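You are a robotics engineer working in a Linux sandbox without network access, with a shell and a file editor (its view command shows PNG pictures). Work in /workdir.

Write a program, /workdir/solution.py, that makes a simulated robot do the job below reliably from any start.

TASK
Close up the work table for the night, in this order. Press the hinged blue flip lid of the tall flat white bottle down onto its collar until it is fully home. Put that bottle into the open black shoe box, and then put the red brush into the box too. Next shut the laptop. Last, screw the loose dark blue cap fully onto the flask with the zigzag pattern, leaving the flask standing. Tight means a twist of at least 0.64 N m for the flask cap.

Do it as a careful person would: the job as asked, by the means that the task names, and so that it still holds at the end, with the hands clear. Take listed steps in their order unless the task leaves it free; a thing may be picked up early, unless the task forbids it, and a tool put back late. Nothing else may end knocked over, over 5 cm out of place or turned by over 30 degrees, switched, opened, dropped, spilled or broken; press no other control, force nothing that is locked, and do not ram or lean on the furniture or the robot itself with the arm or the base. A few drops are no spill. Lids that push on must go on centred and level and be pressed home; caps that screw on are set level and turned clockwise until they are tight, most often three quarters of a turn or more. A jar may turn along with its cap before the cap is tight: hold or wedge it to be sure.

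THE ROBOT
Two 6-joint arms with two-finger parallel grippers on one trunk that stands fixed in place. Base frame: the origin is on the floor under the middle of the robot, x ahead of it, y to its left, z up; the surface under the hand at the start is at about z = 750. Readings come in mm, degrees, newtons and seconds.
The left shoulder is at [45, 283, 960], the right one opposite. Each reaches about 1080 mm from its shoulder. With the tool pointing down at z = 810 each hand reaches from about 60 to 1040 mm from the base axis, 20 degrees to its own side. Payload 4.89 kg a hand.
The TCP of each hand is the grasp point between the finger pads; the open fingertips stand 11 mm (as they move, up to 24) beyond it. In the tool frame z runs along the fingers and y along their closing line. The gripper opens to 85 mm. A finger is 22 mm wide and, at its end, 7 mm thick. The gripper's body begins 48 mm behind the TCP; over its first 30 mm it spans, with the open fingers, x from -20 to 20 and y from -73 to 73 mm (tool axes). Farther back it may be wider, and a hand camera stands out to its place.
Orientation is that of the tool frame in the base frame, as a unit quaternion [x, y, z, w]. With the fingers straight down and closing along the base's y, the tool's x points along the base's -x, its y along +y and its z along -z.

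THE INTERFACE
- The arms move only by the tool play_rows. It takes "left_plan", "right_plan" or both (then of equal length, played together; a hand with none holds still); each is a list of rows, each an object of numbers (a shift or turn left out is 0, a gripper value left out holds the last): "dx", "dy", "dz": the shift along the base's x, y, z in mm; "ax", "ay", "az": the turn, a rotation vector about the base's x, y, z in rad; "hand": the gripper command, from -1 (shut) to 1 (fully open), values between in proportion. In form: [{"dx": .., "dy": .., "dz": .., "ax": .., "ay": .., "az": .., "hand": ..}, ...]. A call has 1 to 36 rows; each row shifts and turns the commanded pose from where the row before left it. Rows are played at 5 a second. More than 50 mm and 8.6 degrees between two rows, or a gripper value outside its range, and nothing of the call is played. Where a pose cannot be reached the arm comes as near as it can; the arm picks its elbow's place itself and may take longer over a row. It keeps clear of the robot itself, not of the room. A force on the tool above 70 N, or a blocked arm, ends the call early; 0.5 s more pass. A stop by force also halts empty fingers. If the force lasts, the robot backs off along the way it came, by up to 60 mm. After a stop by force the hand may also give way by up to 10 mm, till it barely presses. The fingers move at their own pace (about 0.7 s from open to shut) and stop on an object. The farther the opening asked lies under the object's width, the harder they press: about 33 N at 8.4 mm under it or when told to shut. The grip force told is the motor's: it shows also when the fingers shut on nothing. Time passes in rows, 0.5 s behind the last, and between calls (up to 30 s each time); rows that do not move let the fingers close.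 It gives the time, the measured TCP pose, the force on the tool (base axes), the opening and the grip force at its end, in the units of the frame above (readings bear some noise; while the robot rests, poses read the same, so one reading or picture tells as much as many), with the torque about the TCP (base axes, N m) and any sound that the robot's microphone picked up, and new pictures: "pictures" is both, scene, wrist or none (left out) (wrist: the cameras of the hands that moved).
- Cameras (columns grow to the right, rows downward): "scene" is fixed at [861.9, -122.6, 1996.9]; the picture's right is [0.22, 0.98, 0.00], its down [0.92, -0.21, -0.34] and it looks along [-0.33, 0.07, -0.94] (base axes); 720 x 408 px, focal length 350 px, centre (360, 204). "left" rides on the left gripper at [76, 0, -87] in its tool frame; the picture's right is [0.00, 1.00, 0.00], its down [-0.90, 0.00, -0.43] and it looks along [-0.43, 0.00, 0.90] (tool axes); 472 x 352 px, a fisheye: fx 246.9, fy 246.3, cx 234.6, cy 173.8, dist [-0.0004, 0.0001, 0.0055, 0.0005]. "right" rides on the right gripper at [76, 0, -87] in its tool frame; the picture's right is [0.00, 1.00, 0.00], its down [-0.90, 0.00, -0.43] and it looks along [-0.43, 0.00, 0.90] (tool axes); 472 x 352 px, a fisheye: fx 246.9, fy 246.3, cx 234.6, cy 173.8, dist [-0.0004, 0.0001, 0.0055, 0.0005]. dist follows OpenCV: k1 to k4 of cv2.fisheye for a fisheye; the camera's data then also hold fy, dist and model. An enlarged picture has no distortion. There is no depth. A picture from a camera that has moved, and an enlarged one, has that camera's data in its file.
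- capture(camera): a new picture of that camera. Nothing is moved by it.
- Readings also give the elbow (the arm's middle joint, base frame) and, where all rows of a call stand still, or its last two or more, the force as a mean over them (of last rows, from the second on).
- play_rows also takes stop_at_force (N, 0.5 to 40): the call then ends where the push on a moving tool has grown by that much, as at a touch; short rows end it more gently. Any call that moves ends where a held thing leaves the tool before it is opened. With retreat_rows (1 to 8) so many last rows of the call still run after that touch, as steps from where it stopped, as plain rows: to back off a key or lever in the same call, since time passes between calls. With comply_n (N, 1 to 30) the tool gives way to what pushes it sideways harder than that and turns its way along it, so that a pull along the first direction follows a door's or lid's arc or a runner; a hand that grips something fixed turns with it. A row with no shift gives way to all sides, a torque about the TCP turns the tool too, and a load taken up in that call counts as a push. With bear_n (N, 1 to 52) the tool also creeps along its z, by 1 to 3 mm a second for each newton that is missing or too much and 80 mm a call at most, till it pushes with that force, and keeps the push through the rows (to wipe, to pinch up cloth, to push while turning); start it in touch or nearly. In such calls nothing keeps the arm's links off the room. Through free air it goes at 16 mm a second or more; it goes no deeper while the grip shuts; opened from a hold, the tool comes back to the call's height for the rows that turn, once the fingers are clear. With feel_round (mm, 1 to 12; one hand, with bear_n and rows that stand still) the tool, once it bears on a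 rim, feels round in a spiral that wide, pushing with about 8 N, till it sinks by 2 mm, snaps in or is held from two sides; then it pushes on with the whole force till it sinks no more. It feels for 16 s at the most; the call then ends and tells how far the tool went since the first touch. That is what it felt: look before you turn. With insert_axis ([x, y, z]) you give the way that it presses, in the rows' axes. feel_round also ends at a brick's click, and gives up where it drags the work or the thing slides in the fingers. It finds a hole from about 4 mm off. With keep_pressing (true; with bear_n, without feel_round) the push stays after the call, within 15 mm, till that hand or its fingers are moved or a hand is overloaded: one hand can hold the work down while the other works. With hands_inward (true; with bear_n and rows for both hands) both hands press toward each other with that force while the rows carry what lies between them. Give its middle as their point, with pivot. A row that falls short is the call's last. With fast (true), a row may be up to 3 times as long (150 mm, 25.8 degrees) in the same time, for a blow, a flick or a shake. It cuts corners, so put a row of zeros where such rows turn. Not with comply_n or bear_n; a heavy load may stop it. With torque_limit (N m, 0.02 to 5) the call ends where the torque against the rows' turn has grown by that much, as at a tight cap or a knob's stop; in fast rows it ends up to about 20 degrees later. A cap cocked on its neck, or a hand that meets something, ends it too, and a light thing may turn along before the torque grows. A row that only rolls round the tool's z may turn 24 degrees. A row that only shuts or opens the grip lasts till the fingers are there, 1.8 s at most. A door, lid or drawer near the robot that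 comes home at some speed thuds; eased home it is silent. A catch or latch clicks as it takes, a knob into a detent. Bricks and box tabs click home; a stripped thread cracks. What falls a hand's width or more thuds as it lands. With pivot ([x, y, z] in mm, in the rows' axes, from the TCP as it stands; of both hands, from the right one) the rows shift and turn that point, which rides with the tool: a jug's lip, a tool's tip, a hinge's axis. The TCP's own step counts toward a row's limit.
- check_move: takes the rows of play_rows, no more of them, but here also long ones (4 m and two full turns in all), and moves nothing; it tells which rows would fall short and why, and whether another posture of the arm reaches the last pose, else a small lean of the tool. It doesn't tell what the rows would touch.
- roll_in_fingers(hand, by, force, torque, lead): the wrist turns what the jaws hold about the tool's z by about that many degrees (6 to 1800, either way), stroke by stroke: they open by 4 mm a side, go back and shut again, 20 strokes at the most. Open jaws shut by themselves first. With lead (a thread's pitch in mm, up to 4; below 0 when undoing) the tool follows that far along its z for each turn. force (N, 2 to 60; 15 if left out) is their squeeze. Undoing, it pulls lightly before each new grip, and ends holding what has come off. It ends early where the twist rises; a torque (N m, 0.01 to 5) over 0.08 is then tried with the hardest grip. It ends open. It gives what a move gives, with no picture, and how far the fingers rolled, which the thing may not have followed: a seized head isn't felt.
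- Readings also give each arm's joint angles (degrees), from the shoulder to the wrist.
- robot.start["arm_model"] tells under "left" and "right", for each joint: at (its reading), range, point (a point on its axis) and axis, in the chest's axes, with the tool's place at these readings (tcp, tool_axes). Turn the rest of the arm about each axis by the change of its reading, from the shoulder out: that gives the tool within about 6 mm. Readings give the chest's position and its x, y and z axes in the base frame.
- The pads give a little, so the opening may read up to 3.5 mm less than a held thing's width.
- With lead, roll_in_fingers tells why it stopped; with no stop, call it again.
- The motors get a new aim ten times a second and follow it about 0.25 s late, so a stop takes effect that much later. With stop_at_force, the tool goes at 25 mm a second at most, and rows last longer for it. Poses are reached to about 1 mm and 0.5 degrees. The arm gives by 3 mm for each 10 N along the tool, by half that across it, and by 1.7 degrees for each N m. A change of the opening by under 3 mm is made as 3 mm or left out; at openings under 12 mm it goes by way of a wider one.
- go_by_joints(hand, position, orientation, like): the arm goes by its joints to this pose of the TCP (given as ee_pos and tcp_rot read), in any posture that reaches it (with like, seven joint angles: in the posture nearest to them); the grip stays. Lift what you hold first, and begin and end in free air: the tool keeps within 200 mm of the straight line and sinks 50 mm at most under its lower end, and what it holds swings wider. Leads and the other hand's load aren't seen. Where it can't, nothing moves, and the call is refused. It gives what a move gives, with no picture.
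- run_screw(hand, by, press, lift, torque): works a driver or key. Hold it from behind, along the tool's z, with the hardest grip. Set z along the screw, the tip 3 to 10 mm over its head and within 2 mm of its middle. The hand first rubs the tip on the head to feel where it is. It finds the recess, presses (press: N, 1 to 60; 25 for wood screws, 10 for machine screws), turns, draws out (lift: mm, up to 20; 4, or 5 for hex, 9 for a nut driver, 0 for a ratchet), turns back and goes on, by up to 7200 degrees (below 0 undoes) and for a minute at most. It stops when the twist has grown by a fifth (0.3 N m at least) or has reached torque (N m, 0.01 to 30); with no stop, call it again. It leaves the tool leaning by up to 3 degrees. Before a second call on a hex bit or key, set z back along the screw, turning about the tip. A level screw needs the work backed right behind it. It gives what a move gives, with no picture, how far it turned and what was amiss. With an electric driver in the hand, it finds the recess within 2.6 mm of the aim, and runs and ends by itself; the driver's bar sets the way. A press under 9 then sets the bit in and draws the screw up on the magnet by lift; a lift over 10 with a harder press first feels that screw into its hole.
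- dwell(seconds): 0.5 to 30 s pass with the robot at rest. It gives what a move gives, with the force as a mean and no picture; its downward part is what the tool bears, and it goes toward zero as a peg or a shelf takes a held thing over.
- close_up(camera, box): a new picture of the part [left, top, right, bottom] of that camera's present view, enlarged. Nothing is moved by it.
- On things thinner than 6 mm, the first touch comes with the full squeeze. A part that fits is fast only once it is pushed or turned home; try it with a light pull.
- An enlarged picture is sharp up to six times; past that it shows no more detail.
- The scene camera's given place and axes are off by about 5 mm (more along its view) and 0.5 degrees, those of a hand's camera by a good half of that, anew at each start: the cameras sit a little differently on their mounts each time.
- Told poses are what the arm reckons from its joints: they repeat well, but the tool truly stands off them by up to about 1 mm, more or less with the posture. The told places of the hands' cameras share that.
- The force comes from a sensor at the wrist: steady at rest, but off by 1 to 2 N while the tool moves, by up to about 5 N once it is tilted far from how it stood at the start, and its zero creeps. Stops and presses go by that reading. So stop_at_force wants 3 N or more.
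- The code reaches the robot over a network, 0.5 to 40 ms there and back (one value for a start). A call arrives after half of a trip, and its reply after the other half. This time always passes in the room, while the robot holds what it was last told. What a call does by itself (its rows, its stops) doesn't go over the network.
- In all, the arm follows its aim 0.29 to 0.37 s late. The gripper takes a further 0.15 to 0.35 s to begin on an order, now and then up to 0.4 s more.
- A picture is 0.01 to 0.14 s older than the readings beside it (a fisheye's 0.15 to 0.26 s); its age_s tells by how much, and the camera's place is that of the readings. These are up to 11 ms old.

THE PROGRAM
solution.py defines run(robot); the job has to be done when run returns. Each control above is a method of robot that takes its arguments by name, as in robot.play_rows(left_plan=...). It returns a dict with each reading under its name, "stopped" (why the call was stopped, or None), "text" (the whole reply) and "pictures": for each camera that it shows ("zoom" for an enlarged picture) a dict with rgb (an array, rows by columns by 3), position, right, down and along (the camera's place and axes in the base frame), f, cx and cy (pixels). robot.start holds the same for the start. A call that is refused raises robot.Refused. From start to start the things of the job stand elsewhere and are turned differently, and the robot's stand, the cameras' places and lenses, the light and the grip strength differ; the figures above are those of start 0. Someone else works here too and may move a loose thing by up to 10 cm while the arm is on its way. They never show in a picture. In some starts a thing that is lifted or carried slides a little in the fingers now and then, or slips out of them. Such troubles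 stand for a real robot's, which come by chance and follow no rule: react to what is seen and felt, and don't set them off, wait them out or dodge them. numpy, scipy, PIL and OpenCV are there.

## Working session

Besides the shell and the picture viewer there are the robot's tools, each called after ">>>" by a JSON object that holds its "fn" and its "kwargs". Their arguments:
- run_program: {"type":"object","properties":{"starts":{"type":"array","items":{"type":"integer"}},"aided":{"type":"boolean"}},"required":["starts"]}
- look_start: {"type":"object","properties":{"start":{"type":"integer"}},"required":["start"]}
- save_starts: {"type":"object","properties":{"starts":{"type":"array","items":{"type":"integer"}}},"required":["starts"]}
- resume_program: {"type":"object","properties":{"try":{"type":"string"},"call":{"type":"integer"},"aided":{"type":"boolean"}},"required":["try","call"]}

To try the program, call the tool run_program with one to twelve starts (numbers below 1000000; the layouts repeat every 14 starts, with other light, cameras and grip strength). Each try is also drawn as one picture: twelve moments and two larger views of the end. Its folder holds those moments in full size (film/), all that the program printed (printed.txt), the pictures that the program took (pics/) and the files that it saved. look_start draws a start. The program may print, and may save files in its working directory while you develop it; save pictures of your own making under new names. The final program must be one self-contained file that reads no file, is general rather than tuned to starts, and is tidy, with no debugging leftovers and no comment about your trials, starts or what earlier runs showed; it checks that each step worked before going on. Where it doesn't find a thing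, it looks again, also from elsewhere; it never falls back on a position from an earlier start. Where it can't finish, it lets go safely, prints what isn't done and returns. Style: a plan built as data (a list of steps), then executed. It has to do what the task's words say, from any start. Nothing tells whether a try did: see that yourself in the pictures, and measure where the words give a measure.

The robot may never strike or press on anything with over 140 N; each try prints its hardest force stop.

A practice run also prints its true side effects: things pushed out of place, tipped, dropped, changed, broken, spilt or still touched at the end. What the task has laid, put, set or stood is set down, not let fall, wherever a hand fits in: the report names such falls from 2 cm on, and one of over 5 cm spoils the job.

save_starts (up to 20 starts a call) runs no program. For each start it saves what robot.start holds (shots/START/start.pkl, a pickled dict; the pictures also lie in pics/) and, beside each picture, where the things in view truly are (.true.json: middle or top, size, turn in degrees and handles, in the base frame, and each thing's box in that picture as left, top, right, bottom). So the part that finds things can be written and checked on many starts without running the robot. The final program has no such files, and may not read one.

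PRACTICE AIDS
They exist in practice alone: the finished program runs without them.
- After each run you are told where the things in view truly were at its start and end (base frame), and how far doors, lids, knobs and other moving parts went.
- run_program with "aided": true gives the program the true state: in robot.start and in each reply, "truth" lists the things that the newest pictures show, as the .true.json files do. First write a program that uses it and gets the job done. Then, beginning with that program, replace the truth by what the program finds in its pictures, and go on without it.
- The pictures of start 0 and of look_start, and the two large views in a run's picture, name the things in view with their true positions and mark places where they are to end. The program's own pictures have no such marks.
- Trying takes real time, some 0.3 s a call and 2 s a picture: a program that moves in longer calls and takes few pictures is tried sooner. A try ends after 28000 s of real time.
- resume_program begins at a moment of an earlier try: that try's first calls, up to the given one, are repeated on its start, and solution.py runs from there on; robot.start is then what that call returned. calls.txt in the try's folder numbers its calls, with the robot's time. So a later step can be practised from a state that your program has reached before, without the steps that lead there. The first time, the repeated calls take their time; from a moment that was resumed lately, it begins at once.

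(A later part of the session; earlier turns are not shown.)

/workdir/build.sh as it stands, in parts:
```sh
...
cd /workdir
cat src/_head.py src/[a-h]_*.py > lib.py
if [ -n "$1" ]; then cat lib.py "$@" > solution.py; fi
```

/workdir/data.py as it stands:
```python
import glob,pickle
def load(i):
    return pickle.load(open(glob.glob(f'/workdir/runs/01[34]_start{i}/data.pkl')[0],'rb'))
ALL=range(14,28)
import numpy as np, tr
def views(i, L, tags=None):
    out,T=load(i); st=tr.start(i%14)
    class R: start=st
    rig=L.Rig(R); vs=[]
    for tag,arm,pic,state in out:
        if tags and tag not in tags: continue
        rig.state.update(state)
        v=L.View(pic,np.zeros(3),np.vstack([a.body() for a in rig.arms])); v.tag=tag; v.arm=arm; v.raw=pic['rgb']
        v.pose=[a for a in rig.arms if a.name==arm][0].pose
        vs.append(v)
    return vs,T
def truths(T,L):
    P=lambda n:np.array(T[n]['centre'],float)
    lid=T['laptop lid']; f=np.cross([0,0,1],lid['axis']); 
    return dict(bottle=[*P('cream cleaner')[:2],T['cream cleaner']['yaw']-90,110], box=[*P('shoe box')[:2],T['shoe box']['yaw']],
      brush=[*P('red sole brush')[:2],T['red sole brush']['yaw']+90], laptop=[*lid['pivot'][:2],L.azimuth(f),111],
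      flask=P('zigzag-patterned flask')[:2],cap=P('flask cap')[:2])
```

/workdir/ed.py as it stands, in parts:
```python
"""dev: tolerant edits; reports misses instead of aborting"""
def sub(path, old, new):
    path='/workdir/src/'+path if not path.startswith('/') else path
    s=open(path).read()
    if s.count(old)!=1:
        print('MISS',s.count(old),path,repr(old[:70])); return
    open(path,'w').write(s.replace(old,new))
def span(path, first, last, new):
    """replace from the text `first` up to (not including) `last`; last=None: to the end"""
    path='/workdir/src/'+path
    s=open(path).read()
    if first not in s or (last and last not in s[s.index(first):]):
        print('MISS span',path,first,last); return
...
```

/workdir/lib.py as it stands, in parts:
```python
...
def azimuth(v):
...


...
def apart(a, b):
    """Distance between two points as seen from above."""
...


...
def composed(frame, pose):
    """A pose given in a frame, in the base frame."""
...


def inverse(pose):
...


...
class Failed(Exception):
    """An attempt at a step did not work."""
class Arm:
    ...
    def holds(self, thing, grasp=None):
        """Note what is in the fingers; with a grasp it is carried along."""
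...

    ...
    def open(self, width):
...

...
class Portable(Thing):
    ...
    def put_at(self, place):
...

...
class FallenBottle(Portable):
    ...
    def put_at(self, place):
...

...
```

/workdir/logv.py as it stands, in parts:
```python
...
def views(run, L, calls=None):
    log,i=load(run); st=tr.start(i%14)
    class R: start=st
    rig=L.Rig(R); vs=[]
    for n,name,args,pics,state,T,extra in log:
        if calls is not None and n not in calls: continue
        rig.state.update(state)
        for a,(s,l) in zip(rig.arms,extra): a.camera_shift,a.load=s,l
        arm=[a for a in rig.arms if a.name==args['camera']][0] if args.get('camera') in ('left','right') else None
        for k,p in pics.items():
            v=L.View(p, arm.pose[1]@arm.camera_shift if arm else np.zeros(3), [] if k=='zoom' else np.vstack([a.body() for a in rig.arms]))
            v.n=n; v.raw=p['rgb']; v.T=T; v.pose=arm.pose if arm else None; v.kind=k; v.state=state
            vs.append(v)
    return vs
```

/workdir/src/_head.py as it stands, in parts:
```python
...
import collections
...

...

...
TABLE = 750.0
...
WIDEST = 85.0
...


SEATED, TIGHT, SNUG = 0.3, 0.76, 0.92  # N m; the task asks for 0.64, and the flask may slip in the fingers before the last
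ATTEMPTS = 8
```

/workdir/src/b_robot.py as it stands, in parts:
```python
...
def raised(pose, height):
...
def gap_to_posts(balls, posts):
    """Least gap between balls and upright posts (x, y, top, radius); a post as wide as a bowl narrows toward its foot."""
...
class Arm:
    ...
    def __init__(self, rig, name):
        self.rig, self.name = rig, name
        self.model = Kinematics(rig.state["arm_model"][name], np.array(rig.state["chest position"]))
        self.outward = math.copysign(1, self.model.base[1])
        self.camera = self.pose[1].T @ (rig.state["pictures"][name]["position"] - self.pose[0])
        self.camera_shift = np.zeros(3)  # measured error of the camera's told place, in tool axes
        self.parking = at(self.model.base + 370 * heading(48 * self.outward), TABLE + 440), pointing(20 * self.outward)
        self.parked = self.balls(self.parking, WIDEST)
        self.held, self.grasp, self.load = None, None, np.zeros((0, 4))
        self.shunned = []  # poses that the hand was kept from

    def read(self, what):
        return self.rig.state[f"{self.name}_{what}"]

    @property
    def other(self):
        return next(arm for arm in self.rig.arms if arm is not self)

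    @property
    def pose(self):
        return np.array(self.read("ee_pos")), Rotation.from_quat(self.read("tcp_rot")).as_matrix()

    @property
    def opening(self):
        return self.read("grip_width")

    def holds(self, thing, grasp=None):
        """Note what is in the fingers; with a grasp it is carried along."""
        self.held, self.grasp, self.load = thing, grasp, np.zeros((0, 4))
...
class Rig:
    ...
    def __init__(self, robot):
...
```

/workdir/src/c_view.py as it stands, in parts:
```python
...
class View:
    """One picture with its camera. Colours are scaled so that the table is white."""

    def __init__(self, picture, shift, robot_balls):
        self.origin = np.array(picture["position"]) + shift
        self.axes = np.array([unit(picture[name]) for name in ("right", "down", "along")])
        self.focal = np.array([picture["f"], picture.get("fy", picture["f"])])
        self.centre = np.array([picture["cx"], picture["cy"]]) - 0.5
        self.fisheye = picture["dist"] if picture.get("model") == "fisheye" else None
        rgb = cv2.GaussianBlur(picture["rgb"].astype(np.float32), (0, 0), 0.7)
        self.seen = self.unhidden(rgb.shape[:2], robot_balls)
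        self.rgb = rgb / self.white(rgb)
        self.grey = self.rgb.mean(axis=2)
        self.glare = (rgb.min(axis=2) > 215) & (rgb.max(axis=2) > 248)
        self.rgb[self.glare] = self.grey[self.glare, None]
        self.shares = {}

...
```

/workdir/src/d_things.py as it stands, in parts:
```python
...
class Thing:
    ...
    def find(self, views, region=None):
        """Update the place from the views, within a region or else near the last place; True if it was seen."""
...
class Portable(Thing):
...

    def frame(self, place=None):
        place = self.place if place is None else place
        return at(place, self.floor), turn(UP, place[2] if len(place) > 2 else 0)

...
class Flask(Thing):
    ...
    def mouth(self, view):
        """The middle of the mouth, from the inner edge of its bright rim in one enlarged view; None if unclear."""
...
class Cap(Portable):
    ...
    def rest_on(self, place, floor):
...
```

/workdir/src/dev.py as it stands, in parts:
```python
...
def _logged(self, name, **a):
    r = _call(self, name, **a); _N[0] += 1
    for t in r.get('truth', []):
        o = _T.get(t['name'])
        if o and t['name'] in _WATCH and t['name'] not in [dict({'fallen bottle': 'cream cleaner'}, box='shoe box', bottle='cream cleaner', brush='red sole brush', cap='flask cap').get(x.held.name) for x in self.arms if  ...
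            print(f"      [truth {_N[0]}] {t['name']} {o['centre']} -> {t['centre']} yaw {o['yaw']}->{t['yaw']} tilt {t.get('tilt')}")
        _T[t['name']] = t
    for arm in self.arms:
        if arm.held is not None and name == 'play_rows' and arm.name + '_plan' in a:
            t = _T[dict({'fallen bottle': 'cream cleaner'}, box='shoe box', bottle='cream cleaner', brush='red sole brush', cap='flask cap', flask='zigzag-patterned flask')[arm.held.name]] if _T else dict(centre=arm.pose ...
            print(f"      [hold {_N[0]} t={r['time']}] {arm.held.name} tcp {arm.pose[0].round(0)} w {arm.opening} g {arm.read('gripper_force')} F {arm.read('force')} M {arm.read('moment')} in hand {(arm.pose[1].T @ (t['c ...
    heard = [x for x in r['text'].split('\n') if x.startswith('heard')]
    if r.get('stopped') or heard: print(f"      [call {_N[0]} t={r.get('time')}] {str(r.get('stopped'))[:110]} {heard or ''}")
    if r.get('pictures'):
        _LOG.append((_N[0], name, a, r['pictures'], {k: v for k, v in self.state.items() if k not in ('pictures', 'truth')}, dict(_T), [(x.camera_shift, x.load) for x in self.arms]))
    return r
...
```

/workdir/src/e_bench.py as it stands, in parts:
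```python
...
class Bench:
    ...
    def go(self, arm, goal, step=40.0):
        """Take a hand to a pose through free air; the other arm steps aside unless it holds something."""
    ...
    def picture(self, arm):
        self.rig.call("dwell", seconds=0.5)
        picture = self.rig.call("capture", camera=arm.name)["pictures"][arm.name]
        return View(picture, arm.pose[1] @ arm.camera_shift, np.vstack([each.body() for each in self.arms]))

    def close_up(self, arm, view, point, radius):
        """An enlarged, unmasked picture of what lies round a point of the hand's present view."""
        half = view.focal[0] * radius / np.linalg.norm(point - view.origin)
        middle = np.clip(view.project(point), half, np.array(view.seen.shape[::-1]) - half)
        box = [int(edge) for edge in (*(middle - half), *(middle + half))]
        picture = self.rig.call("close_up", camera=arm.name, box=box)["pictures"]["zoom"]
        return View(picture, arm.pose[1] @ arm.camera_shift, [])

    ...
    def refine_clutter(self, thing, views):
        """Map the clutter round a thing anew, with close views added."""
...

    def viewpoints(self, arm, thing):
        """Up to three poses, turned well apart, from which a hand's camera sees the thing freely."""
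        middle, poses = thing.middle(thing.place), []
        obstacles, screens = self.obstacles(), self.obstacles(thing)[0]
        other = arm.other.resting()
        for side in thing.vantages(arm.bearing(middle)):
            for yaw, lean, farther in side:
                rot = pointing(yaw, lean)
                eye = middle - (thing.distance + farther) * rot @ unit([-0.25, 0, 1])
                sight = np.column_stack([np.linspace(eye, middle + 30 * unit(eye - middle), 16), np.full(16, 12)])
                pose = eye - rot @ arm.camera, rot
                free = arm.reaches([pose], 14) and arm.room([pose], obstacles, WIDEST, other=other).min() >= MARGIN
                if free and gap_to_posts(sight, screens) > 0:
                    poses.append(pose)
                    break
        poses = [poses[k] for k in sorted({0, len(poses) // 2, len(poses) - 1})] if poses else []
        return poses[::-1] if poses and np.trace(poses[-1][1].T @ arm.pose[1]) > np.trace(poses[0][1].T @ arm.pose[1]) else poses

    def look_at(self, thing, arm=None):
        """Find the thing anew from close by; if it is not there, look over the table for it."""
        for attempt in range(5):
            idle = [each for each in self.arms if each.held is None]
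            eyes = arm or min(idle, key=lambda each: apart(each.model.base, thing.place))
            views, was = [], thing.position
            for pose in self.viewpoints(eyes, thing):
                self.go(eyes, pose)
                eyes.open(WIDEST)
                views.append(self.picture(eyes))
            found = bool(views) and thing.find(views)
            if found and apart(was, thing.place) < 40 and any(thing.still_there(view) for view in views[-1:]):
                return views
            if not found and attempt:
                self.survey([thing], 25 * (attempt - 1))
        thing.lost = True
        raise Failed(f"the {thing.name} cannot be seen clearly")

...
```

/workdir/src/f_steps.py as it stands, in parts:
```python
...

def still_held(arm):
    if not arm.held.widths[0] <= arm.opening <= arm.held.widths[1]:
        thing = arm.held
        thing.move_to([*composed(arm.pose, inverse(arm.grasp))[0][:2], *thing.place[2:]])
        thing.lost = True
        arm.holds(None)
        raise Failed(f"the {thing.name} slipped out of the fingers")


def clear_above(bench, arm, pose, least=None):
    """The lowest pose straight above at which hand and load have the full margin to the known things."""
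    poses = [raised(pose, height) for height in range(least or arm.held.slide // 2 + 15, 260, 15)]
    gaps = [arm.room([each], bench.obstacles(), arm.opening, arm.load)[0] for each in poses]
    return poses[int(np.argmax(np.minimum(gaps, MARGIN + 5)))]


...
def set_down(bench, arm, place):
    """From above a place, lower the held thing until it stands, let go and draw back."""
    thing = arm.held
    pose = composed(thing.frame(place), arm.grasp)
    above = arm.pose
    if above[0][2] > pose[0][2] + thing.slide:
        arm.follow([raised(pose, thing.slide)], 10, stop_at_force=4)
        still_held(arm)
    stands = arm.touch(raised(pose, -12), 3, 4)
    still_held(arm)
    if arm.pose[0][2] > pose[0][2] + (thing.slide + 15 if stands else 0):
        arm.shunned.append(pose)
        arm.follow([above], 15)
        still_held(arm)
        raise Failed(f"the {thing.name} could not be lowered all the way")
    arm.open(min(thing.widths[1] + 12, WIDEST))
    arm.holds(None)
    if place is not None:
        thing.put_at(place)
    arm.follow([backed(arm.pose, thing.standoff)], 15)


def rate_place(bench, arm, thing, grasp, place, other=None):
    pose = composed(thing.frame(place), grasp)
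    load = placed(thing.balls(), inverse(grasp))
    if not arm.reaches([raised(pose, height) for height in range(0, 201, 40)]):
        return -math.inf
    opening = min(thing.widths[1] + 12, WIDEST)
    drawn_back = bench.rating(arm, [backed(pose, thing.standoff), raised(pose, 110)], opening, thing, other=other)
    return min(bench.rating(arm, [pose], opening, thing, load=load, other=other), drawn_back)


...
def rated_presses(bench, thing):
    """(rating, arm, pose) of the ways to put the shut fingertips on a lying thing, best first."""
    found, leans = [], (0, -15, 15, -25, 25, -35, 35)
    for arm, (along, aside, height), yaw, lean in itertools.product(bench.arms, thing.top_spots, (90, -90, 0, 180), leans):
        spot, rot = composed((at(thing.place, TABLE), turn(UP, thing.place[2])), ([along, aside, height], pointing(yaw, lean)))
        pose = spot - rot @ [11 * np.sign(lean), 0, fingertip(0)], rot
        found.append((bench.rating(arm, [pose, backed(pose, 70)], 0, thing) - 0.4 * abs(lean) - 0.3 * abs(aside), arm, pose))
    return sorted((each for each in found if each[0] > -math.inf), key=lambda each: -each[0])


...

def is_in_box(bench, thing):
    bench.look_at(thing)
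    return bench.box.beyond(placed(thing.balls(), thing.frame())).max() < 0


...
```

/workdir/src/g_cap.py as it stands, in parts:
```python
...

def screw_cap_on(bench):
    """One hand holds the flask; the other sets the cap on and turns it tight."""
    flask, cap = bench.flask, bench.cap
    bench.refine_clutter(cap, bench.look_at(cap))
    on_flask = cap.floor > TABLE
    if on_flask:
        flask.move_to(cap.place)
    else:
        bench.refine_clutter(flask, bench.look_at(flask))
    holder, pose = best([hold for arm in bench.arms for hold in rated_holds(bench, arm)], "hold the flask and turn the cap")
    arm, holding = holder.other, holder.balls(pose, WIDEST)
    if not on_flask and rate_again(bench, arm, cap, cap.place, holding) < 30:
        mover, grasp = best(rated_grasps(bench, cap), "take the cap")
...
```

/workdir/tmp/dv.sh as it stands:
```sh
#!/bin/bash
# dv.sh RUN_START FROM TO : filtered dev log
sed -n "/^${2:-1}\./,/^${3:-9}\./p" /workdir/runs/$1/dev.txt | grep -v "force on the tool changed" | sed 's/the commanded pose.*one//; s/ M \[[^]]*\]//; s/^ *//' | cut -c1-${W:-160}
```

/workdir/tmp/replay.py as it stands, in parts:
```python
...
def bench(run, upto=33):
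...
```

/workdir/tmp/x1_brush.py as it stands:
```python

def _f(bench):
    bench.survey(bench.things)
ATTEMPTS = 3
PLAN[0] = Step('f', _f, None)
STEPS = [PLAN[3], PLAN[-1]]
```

>>> {"fn": "resume_program", "kwargs": {"try": "039_start42", "call": 153, "aided": true}}

```text
start 42: the program ran to its end; ended at 464 s after 93 calls; force stops 0; side effects: none; picture: runs/040_start42/film.png
truly, at the start (base frame, mm): cream cleaner flip lid middle [360.0, 52.0, 974.0], turned to 110.0 degrees (shut 0.0, open 150.0); cream cleaner middle [385.0, 35.0, 853.0], turned 56.0 degrees; shoe box middle [456.0, 375.0, 808.0], turned -173.0 degrees; red sole brush middle [726.0, 9.0, 770.0], turned 78.0 degrees; laptop lid middle [778.0, 268.0, 866.0], turned to 111.0 degrees (shut 0.0, open 111.0); zigzag-patterned flask middle [522.0, -465.0, 850.0], turned 49.0 degrees; foam cleaner pump middle [696.0, 77.0, 908.0], slid to -0.0 (shut 0.0, open 13.0); pump collar middle [700.0, 79.0, 823.0], turned -60.0 degrees; foam cleaner bottle middle [700.0, 79.0, 812.0], turned -60.0 degrees
truly, at the end (base frame, mm): cream cleaner flip lid middle [355.0, 363.0, 964.0], turned to -0.0 degrees (shut 0.0, open 150.0); cream cleaner middle [355.0, 363.0, 857.0], turned -79.0 degrees; shoe box middle [456.0, 375.0, 808.0], turned -173.0 degrees; red sole brush middle [786.0, -34.0, 770.0], turned 78.0 degrees; laptop lid middle [778.0, 268.0, 866.0], turned to 111.0 degrees (shut 0.0, open 111.0); zigzag-patterned flask middle [522.0, -465.0, 850.0], turned 49.0 degrees
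truly, parts that move: cream cleaner flip lid turns from 0 (shut) to 150 (open) degrees: 110 at the start, -0 to 110 on the way, -0 at the end; laptop lid turns from 0 (shut) to 111 (open) degrees: 111 at the start, 111 to 111 on the way, 111 at the end; foam cleaner pump slides from 0 (shut) to 13 (open) mm: -0 at the start, -0 to -0 on the way, -0 at the end; laptop caps key slides from 0 (shut) to 2 (open) mm: -0 at the start, -0 to -0 on the way, -0 at the end; laptop shift key slides from 0 (shut) to 2 (open) mm: -0 at the start, -0 to -0 on the way, -0 at the end; laptop space key slides from 0 (shut) to 2 (open) mm: -0 at the start, -0 to -0 on the way, -0 at the end; tongue of the black right trainer turns from 0 (shut) to 50 (open) degrees: -0 at the start, -0 to -0 on the way, -0 at the end; tongue of the black left trainer turns from 0 (shut) to 50 (open) degrees: -0 at the start, -0 to -0 on the way, -0 at the end
1. f
2. put the brush into the box
  there is no room to slide the brush out
  there is no room to slide the brush out
  there is no room to slide the brush out
Not done: put the brush into the box
```

```bash
cd /workdir; python3 - <<'E'
from ed import *
sub('f_steps.py','found, leans = [], (0, -15, 15, -25, 25, -35, 35)','found, leans = [], (0, -2, 2, -15, 15, -25, 25)  # leaning fingers press with an edge')
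E
./build.sh src/dev.py tmp/resume.py tmp/x1_brush.py; python3 tmp/t60.py
```

```text
10 [(32, 'right', array([759., -10., 813.]), array([ 0.,  0., -1.])), (32, 'right', array([759., -10., 813.]), array([ 0.,  0., -1.])), (32, 'left', array([759., -10., 813.]), array([ 0.,  0., -1.])), (32, 'left', array([759., -10., 813.]), array([ 0.,  0., -1.])), (2, 'right', array([737.,  -5., 813.]), array([ 0.,  0., -1.])), (2, 'left', array([737.,  -5., 813.]), array([ 0.,  0., -1.]))]
9 right [759.5  -9.8 812.8] [-9.5 17.6  0. ] [  0.6   3.1 -89.9]
9 right [759.5  -9.8 812.8] [-9.5 17.6  0. ] [  0.6   3.1 -89.9]
8 left [759.5  -9.8 812.8] [-9.5 17.6  0. ] [  0.6   3.1 -89.9]
8 left [759.5  -9.8 812.8] [-9.5 17.6  0. ] [  0.6   3.1 -89.9]
-22 right [736.9  -5.2 812.8] [-6.3 19.   0. ] [  0.6   3.1 -89.9]
2.688870429992676
```

>>> {"fn": "resume_program", "kwargs": {"try": "039_start42", "call": 153, "aided": true}}

```text
start 42: the program ran to its end; ended at 577 s after 151 calls; force stops 0; side effects: none; picture: runs/041_start42/film.png
truly, at the start (base frame, mm): cream cleaner flip lid middle [360.0, 52.0, 974.0], turned to 110.0 degrees (shut 0.0, open 150.0); cream cleaner middle [385.0, 35.0, 853.0], turned 56.0 degrees; shoe box middle [456.0, 375.0, 808.0], turned -173.0 degrees; red sole brush middle [726.0, 9.0, 770.0], turned 78.0 degrees; laptop lid middle [778.0, 268.0, 866.0], turned to 111.0 degrees (shut 0.0, open 111.0); zigzag-patterned flask middle [522.0, -465.0, 850.0], turned 49.0 degrees; foam cleaner pump middle [696.0, 77.0, 908.0], slid to -0.0 (shut 0.0, open 13.0); pump collar middle [700.0, 79.0, 823.0], turned -60.0 degrees; foam cleaner bottle middle [700.0, 79.0, 812.0], turned -60.0 degrees
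truly, at the end (base frame, mm): cream cleaner flip lid middle [355.0, 363.0, 964.0], turned to -0.0 degrees (shut 0.0, open 150.0); cream cleaner middle [355.0, 363.0, 857.0], turned -79.0 degrees; shoe box middle [456.0, 375.0, 808.0], turned -173.0 degrees; red sole brush middle [492.0, 378.0, 774.0], turned -83.0 degrees; laptop lid middle [778.0, 268.0, 866.0], turned to 111.0 degrees (shut 0.0, open 111.0); zigzag-patterned flask middle [522.0, -465.0, 850.0], turned 49.0 degrees
truly, parts that move: cream cleaner flip lid turns from 0 (shut) to 150 (open) degrees: 110 at the start, -0 to 110 on the way, -0 at the end; laptop lid turns from 0 (shut) to 111 (open) degrees: 111 at the start, 111 to 111 on the way, 111 at the end; foam cleaner pump slides from 0 (shut) to 13 (open) mm: -0 at the start, -0 to -0 on the way, -0 at the end; laptop one key slides from 0 (shut) to 2 (open) mm: -0 at the start, -0 to -0 on the way, -0 at the end; laptop three key slides from 0 (shut) to 2 (open) mm: -0 at the start, -0 to -0 on the way, -0 at the end; laptop tab key slides from 0 (shut) to 2 (open) mm: -0 at the start, -0 to -0 on the way, -0 at the end; laptop q key slides from 0 (shut) to 2 (open) mm: -0 at the start, -0 to -0 on the way, -0 at the end; laptop four key slides from 0 (shut) to 2 (open) mm: -0 at the start, -0 to -0 on the way, -0 at the end
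1. f
2. put the brush into the box
3. take the hands clear
Done.
```

```bash
cd /workdir; W=170 tmp/dv.sh 041_start42 2 3
```

```text
2. put the brush into the box
[find 42] box 3v True q0.73 [454. 375.   6.] err [-2.4 -0.4 -0.5]
[find 52] brush 3v True q0.88 [787. -35. 168.] err [ 1.3 -0.9  0.2]
[best] slide the brush out: -44 of 10/10 ['right'] []
[truth 57] red sole brush [786.0, -34.0, 770.0] -> [768.0, -30.0, 770.0] yaw 78.0->78.0 tilt 0
[find 68] brush 3v True q0.91 [770. -31. 168.] err [ 2.3 -1.3  0.4]
[best] slide the brush out: 81 of 8/8 ['right'] []
[truth 73] red sole brush [768.0, -30.0, 770.0] -> [641.0, -4.0, 770.0] yaw 78.0->78.0 tilt 0
[find 84] brush 3v True q0.88 [642.  -5. 168.] err [ 2.4 -0.5  0.1]
[best] take the brush: 59 of 48/48 ['left'] [0]
[hold 100 t=481.3] brush tcp [598.   5. 795.] w 36.4 g 32.5 F [-0.3, 0.3, -0.5] in hand [-43.   0.  16.] tilt 1
[hold 101 t=483.3] brush tcp [598.   5. 928.] w 36.4 g 32.7 F [-0.3, 0.4, -0.3] in hand [-43.   0.  16.] tilt 0
[best] lay the brush down: 118 of 92/99 [] []
[hold 102 t=489.8] brush tcp [536.  48. 811.] w 36.4 g 32.8 F [-0.5, 0.1, -0.2] in hand [-44.   0.  16.] tilt 0
[hold 103 t=490.6] brush tcp [535.  47. 806.] w 36.4 g 33.4 F [-0.2, 0.3, -0.3] in hand [-43.   0.  16.] tilt 0
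[hold 104 t=493.1] brush tcp [536.  47. 786.] w 36.4 g 32.6 F [-0.1, 0.3, 1.0] in hand [-43.  -0.  16.] tilt 0
[hold 105 t=494.1] brush tcp [536.  47. 786.] w 36.4 g 32.5 F [0.0, 0.1, 0.6] in hand [-43.  -0.  16.] tilt 0
[hold 106 t=495.3] brush tcp [536.  47. 786.] w 56.0 g 0.1 F [-0.3, 0.5, 0.1] in hand [-43.  -0.  16.] tilt 0
[find 117] brush 3v True q0.76 [559.  10. 123.] err [-0.1 -1.2 -0. ]
[best] put the brush into the box: 60 of 2/16 ['left'] [0]
[hold 132 t=533.2] brush tcp [535.  48. 796.] w 36.4 g 33.1 F [-0.1, 0.4, -0.8] in hand [44.  0. 16.] tilt 0
[hold 133 t=534.0] brush tcp [534.  47. 808.] w 36.4 g 33.1 F [-0.1, 0.4, -0.4] in hand [45. -0. 16.] tilt 0
[best] put the brush into the box: 67 of 3/16 [] []
[hold 134 t=535.9] brush tcp [563. 190. 808.] w 36.4 g 32.9 F [-0.3, 0.3, -0.4] in hand [44.  1. 16.] tilt 0
[hold 135 t=539.4] brush tcp [ 537.  384. 1036.] w 36.4 g 33.0 F [-0.1, 0.3, -0.7] in hand [45.  0. 16.] tilt 0
[hold 136 t=549.1] brush tcp [537. 384. 805.] w 36.4 g 32.7 F [0.0, 0.1, -0.2] in hand [45. -1. 16.] tilt 0
[hold 137 t=551.2] brush tcp [537. 384. 790.] w 36.4 g 32.7 F [0.1, 0.3, 0.6] in hand [46. -1. 16.] tilt 0
[hold 138 t=552.2] brush tcp [537. 384. 790.] w 36.4 g 33.0 F [0.3, 0.3, 0.7] in hand [46. -1. 16.] tilt 0
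[hold 139 t=553.6] brush tcp [537. 384. 790.] w 56.0 g 0.0 F [0.1, 0.4, 0.3] in hand [45. -1. 16.] tilt 0
[find 150] brush 3v True q0.86 [491. 377.   7.] err [-1.1 -1.3  0.2]
3. take the hands clear
```

```bash
cd /workdir; cat tmp/slips.py; python3 tmp/slips.py 039 | tail -30; grep -c "cap slipped" runs/0[1-3]*/dev.txt | grep -v ":0"; grep -l "touched True" runs/0[1-3]*/dev.txt | wc -l
```

```text
"""dev: list carries, with slides and losses"""
import re,glob,sys,numpy as np
pat=re.compile(r'\[hold (\d+) t=([\d.]+)\] (\w+) tcp \[([^\]]*)\] w ([\d.]+) g ([\d.]+) .*in hand \[([^\]]*)\] tilt (\S+)')
for d in sorted(x for p in sys.argv[1:] for x in glob.glob(f'runs/{p}*')):
    try: lines=open(d+'/dev.txt').read().split('\n')
    except OSError: continue
    carries=[];last=None
    for l in lines:
        m=pat.search(l)
        if not m or m[3]=='flask': continue
        r=(int(m[1]),float(m[2]),m[3],np.array(m[4].split(),float),float(m[5]),float(m[6]),np.array(m[7].split(),float))
        if last is None or r[0]-last[0]>5 or r[2]!=last[2]: carries.append([])
        carries[-1].append(r); last=r
    out=[]
    for c in carries:
        s=f'{c[0][2]} {c[-1][1]-c[0][1]:.0f}s'
        for a,b in zip(c,c[1:]):
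            mv=np.linalg.norm(b[6]-a[6])
            if b[5]<10 and b[4]<a[4]-5: s+=f' LOST@{b[1]-c[0][1]:.1f}s,z{b[3][2]:.0f}'; break
            if mv>3.2 and b[5]>10: s+=f' slid{mv:.0f}@{a[1]-c[0][1]:.0f}-{b[1]-c[0][1]:.0f}'
        out.append(s)
    print(d[5:],'|',' | '.join(out))
039_start42 | bottle 19s
039_start43 | bottle 14s | bottle 14s slid7@1-2 | bottle 16s | bottle 20s slid4@8-13 | brush 15s | brush 23s | cap 1s LOST@1.2s,z794 | cap 3s LOST@3.2s,z802 | cap 2s LOST@1.7s,z868 | cap 2s slid126@0-2 | cap 12s
039_start44 | bottle 20s | brush 19s | brush 24s | cap 12s
039_start45 | bottle 19s | brush 23s | brush 24s | cap 16s
039_start46 | bottle 19s | brush 16s slid4@10-13 | brush 21s | cap 16s
039_start47 | bottle 19s | brush 18s | brush 21s slid4@2-7 | cap 22s
039_start48 | bottle 20s slid9@0-2 slid4@2-10 | brush 14s slid33@0-2 slid10@2-10 | brush 23s slid14@1-10 | cap 17s
039_start49 | bottle 19s | brush 16s | brush 21s | cap 15s
runs/018_start6/dev.txt:2
runs/019_start3/dev.txt:1
runs/022_start38/dev.txt:1
runs/039_start43/dev.txt:4
24
```

```bash
cd /workdir; for r in 018_start6 019_start3 022_start38; do echo == $r; grep -B3 -A6 "cap slipped" runs/$r/dev.txt | grep -v "flask tcp" | sed 's/ M \[[^]]*\]//; s/^ *//' | cut -c1-150; done; grep "find.* cap" runs/039_start43/dev.txt
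```

```text
== 018_start6
[best] hold the flask: 76 of 33/72 []
[hold 331 t=695.1] cap tcp [ 462. -330.  871.] w 0.4 g 1.4 F [-0.2, -1.1, -0.6] in hand [ 26.  -6. 109.] tilt 0
[call 331 t=695.1] stopped in row 7 (right hand): the held thing left the tool; the commanded pose is now the measured one 
the cap slipped out of the fingers
[find 341] flask 3v True q0.92 [ 387. -116.] err [-0.6 -1.4]
[find 350] cap 3v True q0.84 [ 458. -357.] err [-1.   0.1]
[best] turn the cap while the other hand holds the flask: 134 of 35/35 ['right']
[hold 356 t=735.8] cap tcp [ 458. -357.  782.] w 64.2 g 23.5 F [-0.4, -0.5, -0.5] in hand [ 0. -1. 11.] tilt 0
[hold 357 t=737.1] cap tcp [ 458. -356.  808.] w 43.3 g 2.1 F [0.2, -1.0, -0.4] in hand [ 1. -1. 47.] tilt 0
[call 357 t=737.1] stopped in row 2 (right hand): the held thing left the tool; the commanded pose is now the measured one 
the cap slipped out of the fingers
Not done: screw the cap onto the flask
cpu 31
== 019_start3
[hold 293 t=539.5] cap tcp [ 450. -350.  807.] w 64.9 g 24.7 F [-0.4, -0.1, -0.4] in hand [-1. -1. 10.] tilt 0
[hold 294 t=543.7] cap tcp [ 414. -220. 1010.] w 12.9 g 1.8 F [0.0, -0.5, 0.2] in hand [ 38.  16. 249.] tilt 0
[call 294 t=543.7] stopped in row 17 (right hand): the held thing left the tool; the commanded pose is now the measured one ['heard: thud']
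the cap slipped out of the fingers
[find 307] cap 3v True q0.75 [ 428. -257.] err [-0.6  1. ]
[find 316] flask 3v True q0.82 [ 345. -115.] err [0.3 0.2]
[best] hold the flask and turn the cap: 130 of 36/144 ['left'] [-60]
[best] take the cap: 58 of 16/24 [] [0]
== 022_start38
[hold 291 t=515.8] cap tcp [ 450. -350.  781.] w 64.8 g 39.4 F [-0.2, 0.3, -1.5] in hand [ 0. -0. 10.] tilt 0
[hold 292 t=516.9] cap tcp [ 450. -350.  806.] w 53.2 g 0.1 F [0.2, 0.0, -1.1] in hand [ 0. -1. 44.] tilt 0
[call 292 t=516.9] stopped in row 2 (right hand): the held thing left the tool; the commanded pose is now the measured one 
the cap slipped out of the fingers
[find 307] cap 3v True q0.87 [ 450. -350.] err [-0.7 -0.1]
[find 319] flask 3v True q0.91 [434. -89.] err [-0.1  0.3]
[best] hold the flask and turn the cap: 138 of 59/144 ['left'] [-68]
[best] take the cap: 58 of 18/24 [] [0]
    [find 32] cap 10v True q0.74 [ 455. -349.] err [5.  1.3]
    [find 369] cap 3v True q0.80 [ 451. -350.] err [ 0.7 -0.3]
    [find 435] cap 3v True q0.80 [ 452. -352.] err [1.1 0.1]
    [find 502] cap 3v True q0.81 [ 464. -271.] err [ 1.3 -0.4]
    [find 567] cap 3v True q0.80 [ 466. -271.] err [0.6 0.1]
    [find 632] cap 3v True q0.81 [ 465. -270.] err [0.3 0.2]
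    [find 717] cap 3v True q0.83 [ 456. -153.] err [ 0.8 -0.6]
```

```bash
cd /workdir; python3 - <<'E'
from ed import *
span('f_steps.py','def still_held(arm):','def clear_above(','''def still_held(arm):
    """Raise Failed if the jaws have lost their load, and note where it was last."""
    thing = arm.held
    if not thing.widths[0] <= arm.opening <= thing.widths[1]:
        position, axes = composed(arm.pose, inverse(arm.grasp))
        thing.put_at([*position[:2], azimuth(axes[:, 1]) - 90][:len(thing.place)])
        thing.lost = True
        arm.holds(None)
        arm.open(thing.opening)
        raise Failed(f"the {thing.name} slipped out of the fingers")


''')
E
grep -n "lost" src/[a-h]_*.py
```

```text
src/d_things.py:27:        self.place, self.lost = None, False
src/e_bench.py:180:        thing.lost = True
src/f_steps.py:46:    """Raise Failed if the jaws have lost their load, and note where it was last."""
src/f_steps.py:51:        thing.lost = True
src/f_steps.py:262:    """Find the lost bottle, stand it up if it lies, and slide the box back if the bottle has pushed it."""
src/f_steps.py:285:    box.home, bottle.lost = None, False
src/h_plan.py:46:            if bench.bottle.lost and step is not PLAN[-1]:
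```

```bash
cd /workdir; grep -n "look_at(.*,\|camera_shift\|widths\[1\] + 12" src/[a-h]_*.py; python3 - <<'E'
from ed import *
span('e_bench.py','    def viewpoints(self, arm, thing):','        """Up to three','    def viewpoints(self, arm, thing, hidden):\n')
sub('e_bench.py','''sees the thing freely."""''','''sees the thing, freely or partly hidden."""''')
sub('e_bench.py','if free and gap_to_posts(sight, screens) > 0:','if free and (hidden or gap_to_posts(sight, screens) > 0):')
span('e_bench.py','    def look_at(self, thing, arm=None):','            found = bool(views)','''    def views_of(self, thing):
        """Pictures of a thing's place from close by, taken with the nearer hand that has room there."""
        idle = sorted((arm for arm in self.arms if arm.held is None), key=lambda arm: apart(arm.model.base, thing.place))
        views = []
        for hidden, arm in itertools.product((False, True), idle):
            for pose in self.viewpoints(arm, thing, hidden):
                self.go(arm, pose)
                arm.open(WIDEST)
                views.append(self.picture(arm))
            if views:
                break
        return views

    def look_at(self, thing):
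        """Find the thing anew from close by; if it is not there, look over the table for it."""
        for attempt in range(5):
            views, was = self.views_of(thing), thing.position
''')
sub('d_things.py','''    def frame(self, place=None):
        place = self.place if place is None else place''','''    @property
    def release(self):
        """The opening of the jaws that lets it go."""
        return min(self.widths[1] + 12, WIDEST)

    def frame(self, place=None):
        place = self.place if place is None else place''')
sub('f_steps.py','''        arm.holds(None)
        arm.open(thing.opening)
''','''        arm.holds(None)
        arm.open(thing.release)
''')
sub('f_steps.py','arm.open(min(thing.widths[1] + 12, WIDEST))','arm.open(thing.release)')
sub('f_steps.py','''    opening = min(thing.widths[1] + 12, WIDEST)
''','')
sub('f_steps.py','raised(pose, 110)], opening, thing','raised(pose, 110)], thing.release, thing')
sub('f_steps.py','[pose], opening, thing, load=load','[pose], thing.release, thing, load=load')
sub('f_steps.py','''def is_in_box(bench, thing):
''','''def is_in_box(bench, thing):
    bench.look_at(bench.box)
''')
sub('g_cap.py','''def screw_cap_on(bench):''','''def find_cap(bench):
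    """Look at the cap; one that was lost over the flask may have stayed on its mouth."""
    cap, flask = bench.cap, bench.flask
    if cap.lost and apart(cap.place, flask.place) < 30:
        cap.rest_on(flask.place, flask.level)
        views = bench.views_of(cap)
        if not views or not cap.find(views) or apart(cap.place, flask.place) > 15:
            cap.rest_on(flask.place, TABLE)
    cap.lost = False
    bench.refine_clutter(cap, bench.look_at(cap))


def screw_cap_on(bench):''')
sub('g_cap.py','''    bench.refine_clutter(cap, bench.look_at(cap))
    on_flask''','''    find_cap(bench)
    on_flask''')
sub('_head.py','ATTEMPTS = 8','ATTEMPTS = 12')
# camera_shift is unused
sub('b_robot.py',"        self.camera_shift = np.zeros(3)  # measured error of the camera's told place, in tool axes\n",'')
sub('e_bench.py','View(picture, arm.pose[1] @ arm.camera_shift, np.vstack','View(picture, np.vstack')
sub('e_bench.py','View(picture, arm.pose[1] @ arm.camera_shift, [])','View(picture, [])')
sub('c_view.py','def __init__(self, picture, shift, robot_balls):','def __init__(self, picture, robot_balls):')
sub('c_view.py','np.array(picture["position"]) + shift','np.array(picture["position"])')
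sub('dev.py','(x.camera_shift, x.load)','(0, x.load)')
sub('/workdir/logv.py','a.camera_shift,a.load=s,l','a.load=l')
sub('/workdir/logv.py','L.View(p, arm.pose[1]@arm.camera_shift if arm else np.zeros(3), ','L.View(p, ')
E
./build.sh src/dev.py; python3 tmp/t60.py | tail -2; grep -n "View(" data.py fake.py tr.py
```

```text
src/b_robot.py:95:        self.camera_shift = np.zeros(3)  # measured error of the camera's told place, in tool axes
src/e_bench.py:94:        return View(picture, arm.pose[1] @ arm.camera_shift, np.vstack([each.body() for each in self.arms]))
src/e_bench.py:102:        return View(picture, arm.pose[1] @ arm.camera_shift, [])
src/e_bench.py:165:    def look_at(self, thing, arm=None):
src/f_steps.py:95:    arm.open(min(thing.widths[1] + 12, WIDEST))
src/f_steps.py:107:    opening = min(thing.widths[1] + 12, WIDEST)
-22 right [736.9  -5.2 812.8] [-6.3 19.   0. ] [  0.6   3.1 -89.9]
3.2131102085113525
data.py:13:        v=L.View(pic,np.zeros(3),np.vstack([a.body() for a in rig.arms])); v.tag=tag; v.arm=arm; v.raw=pic['rgb']
```

```bash
cd /workdir; sed -i 's/L.View(pic,np.zeros(3),/L.View(pic,/' data.py
```

```text
(no output)
```

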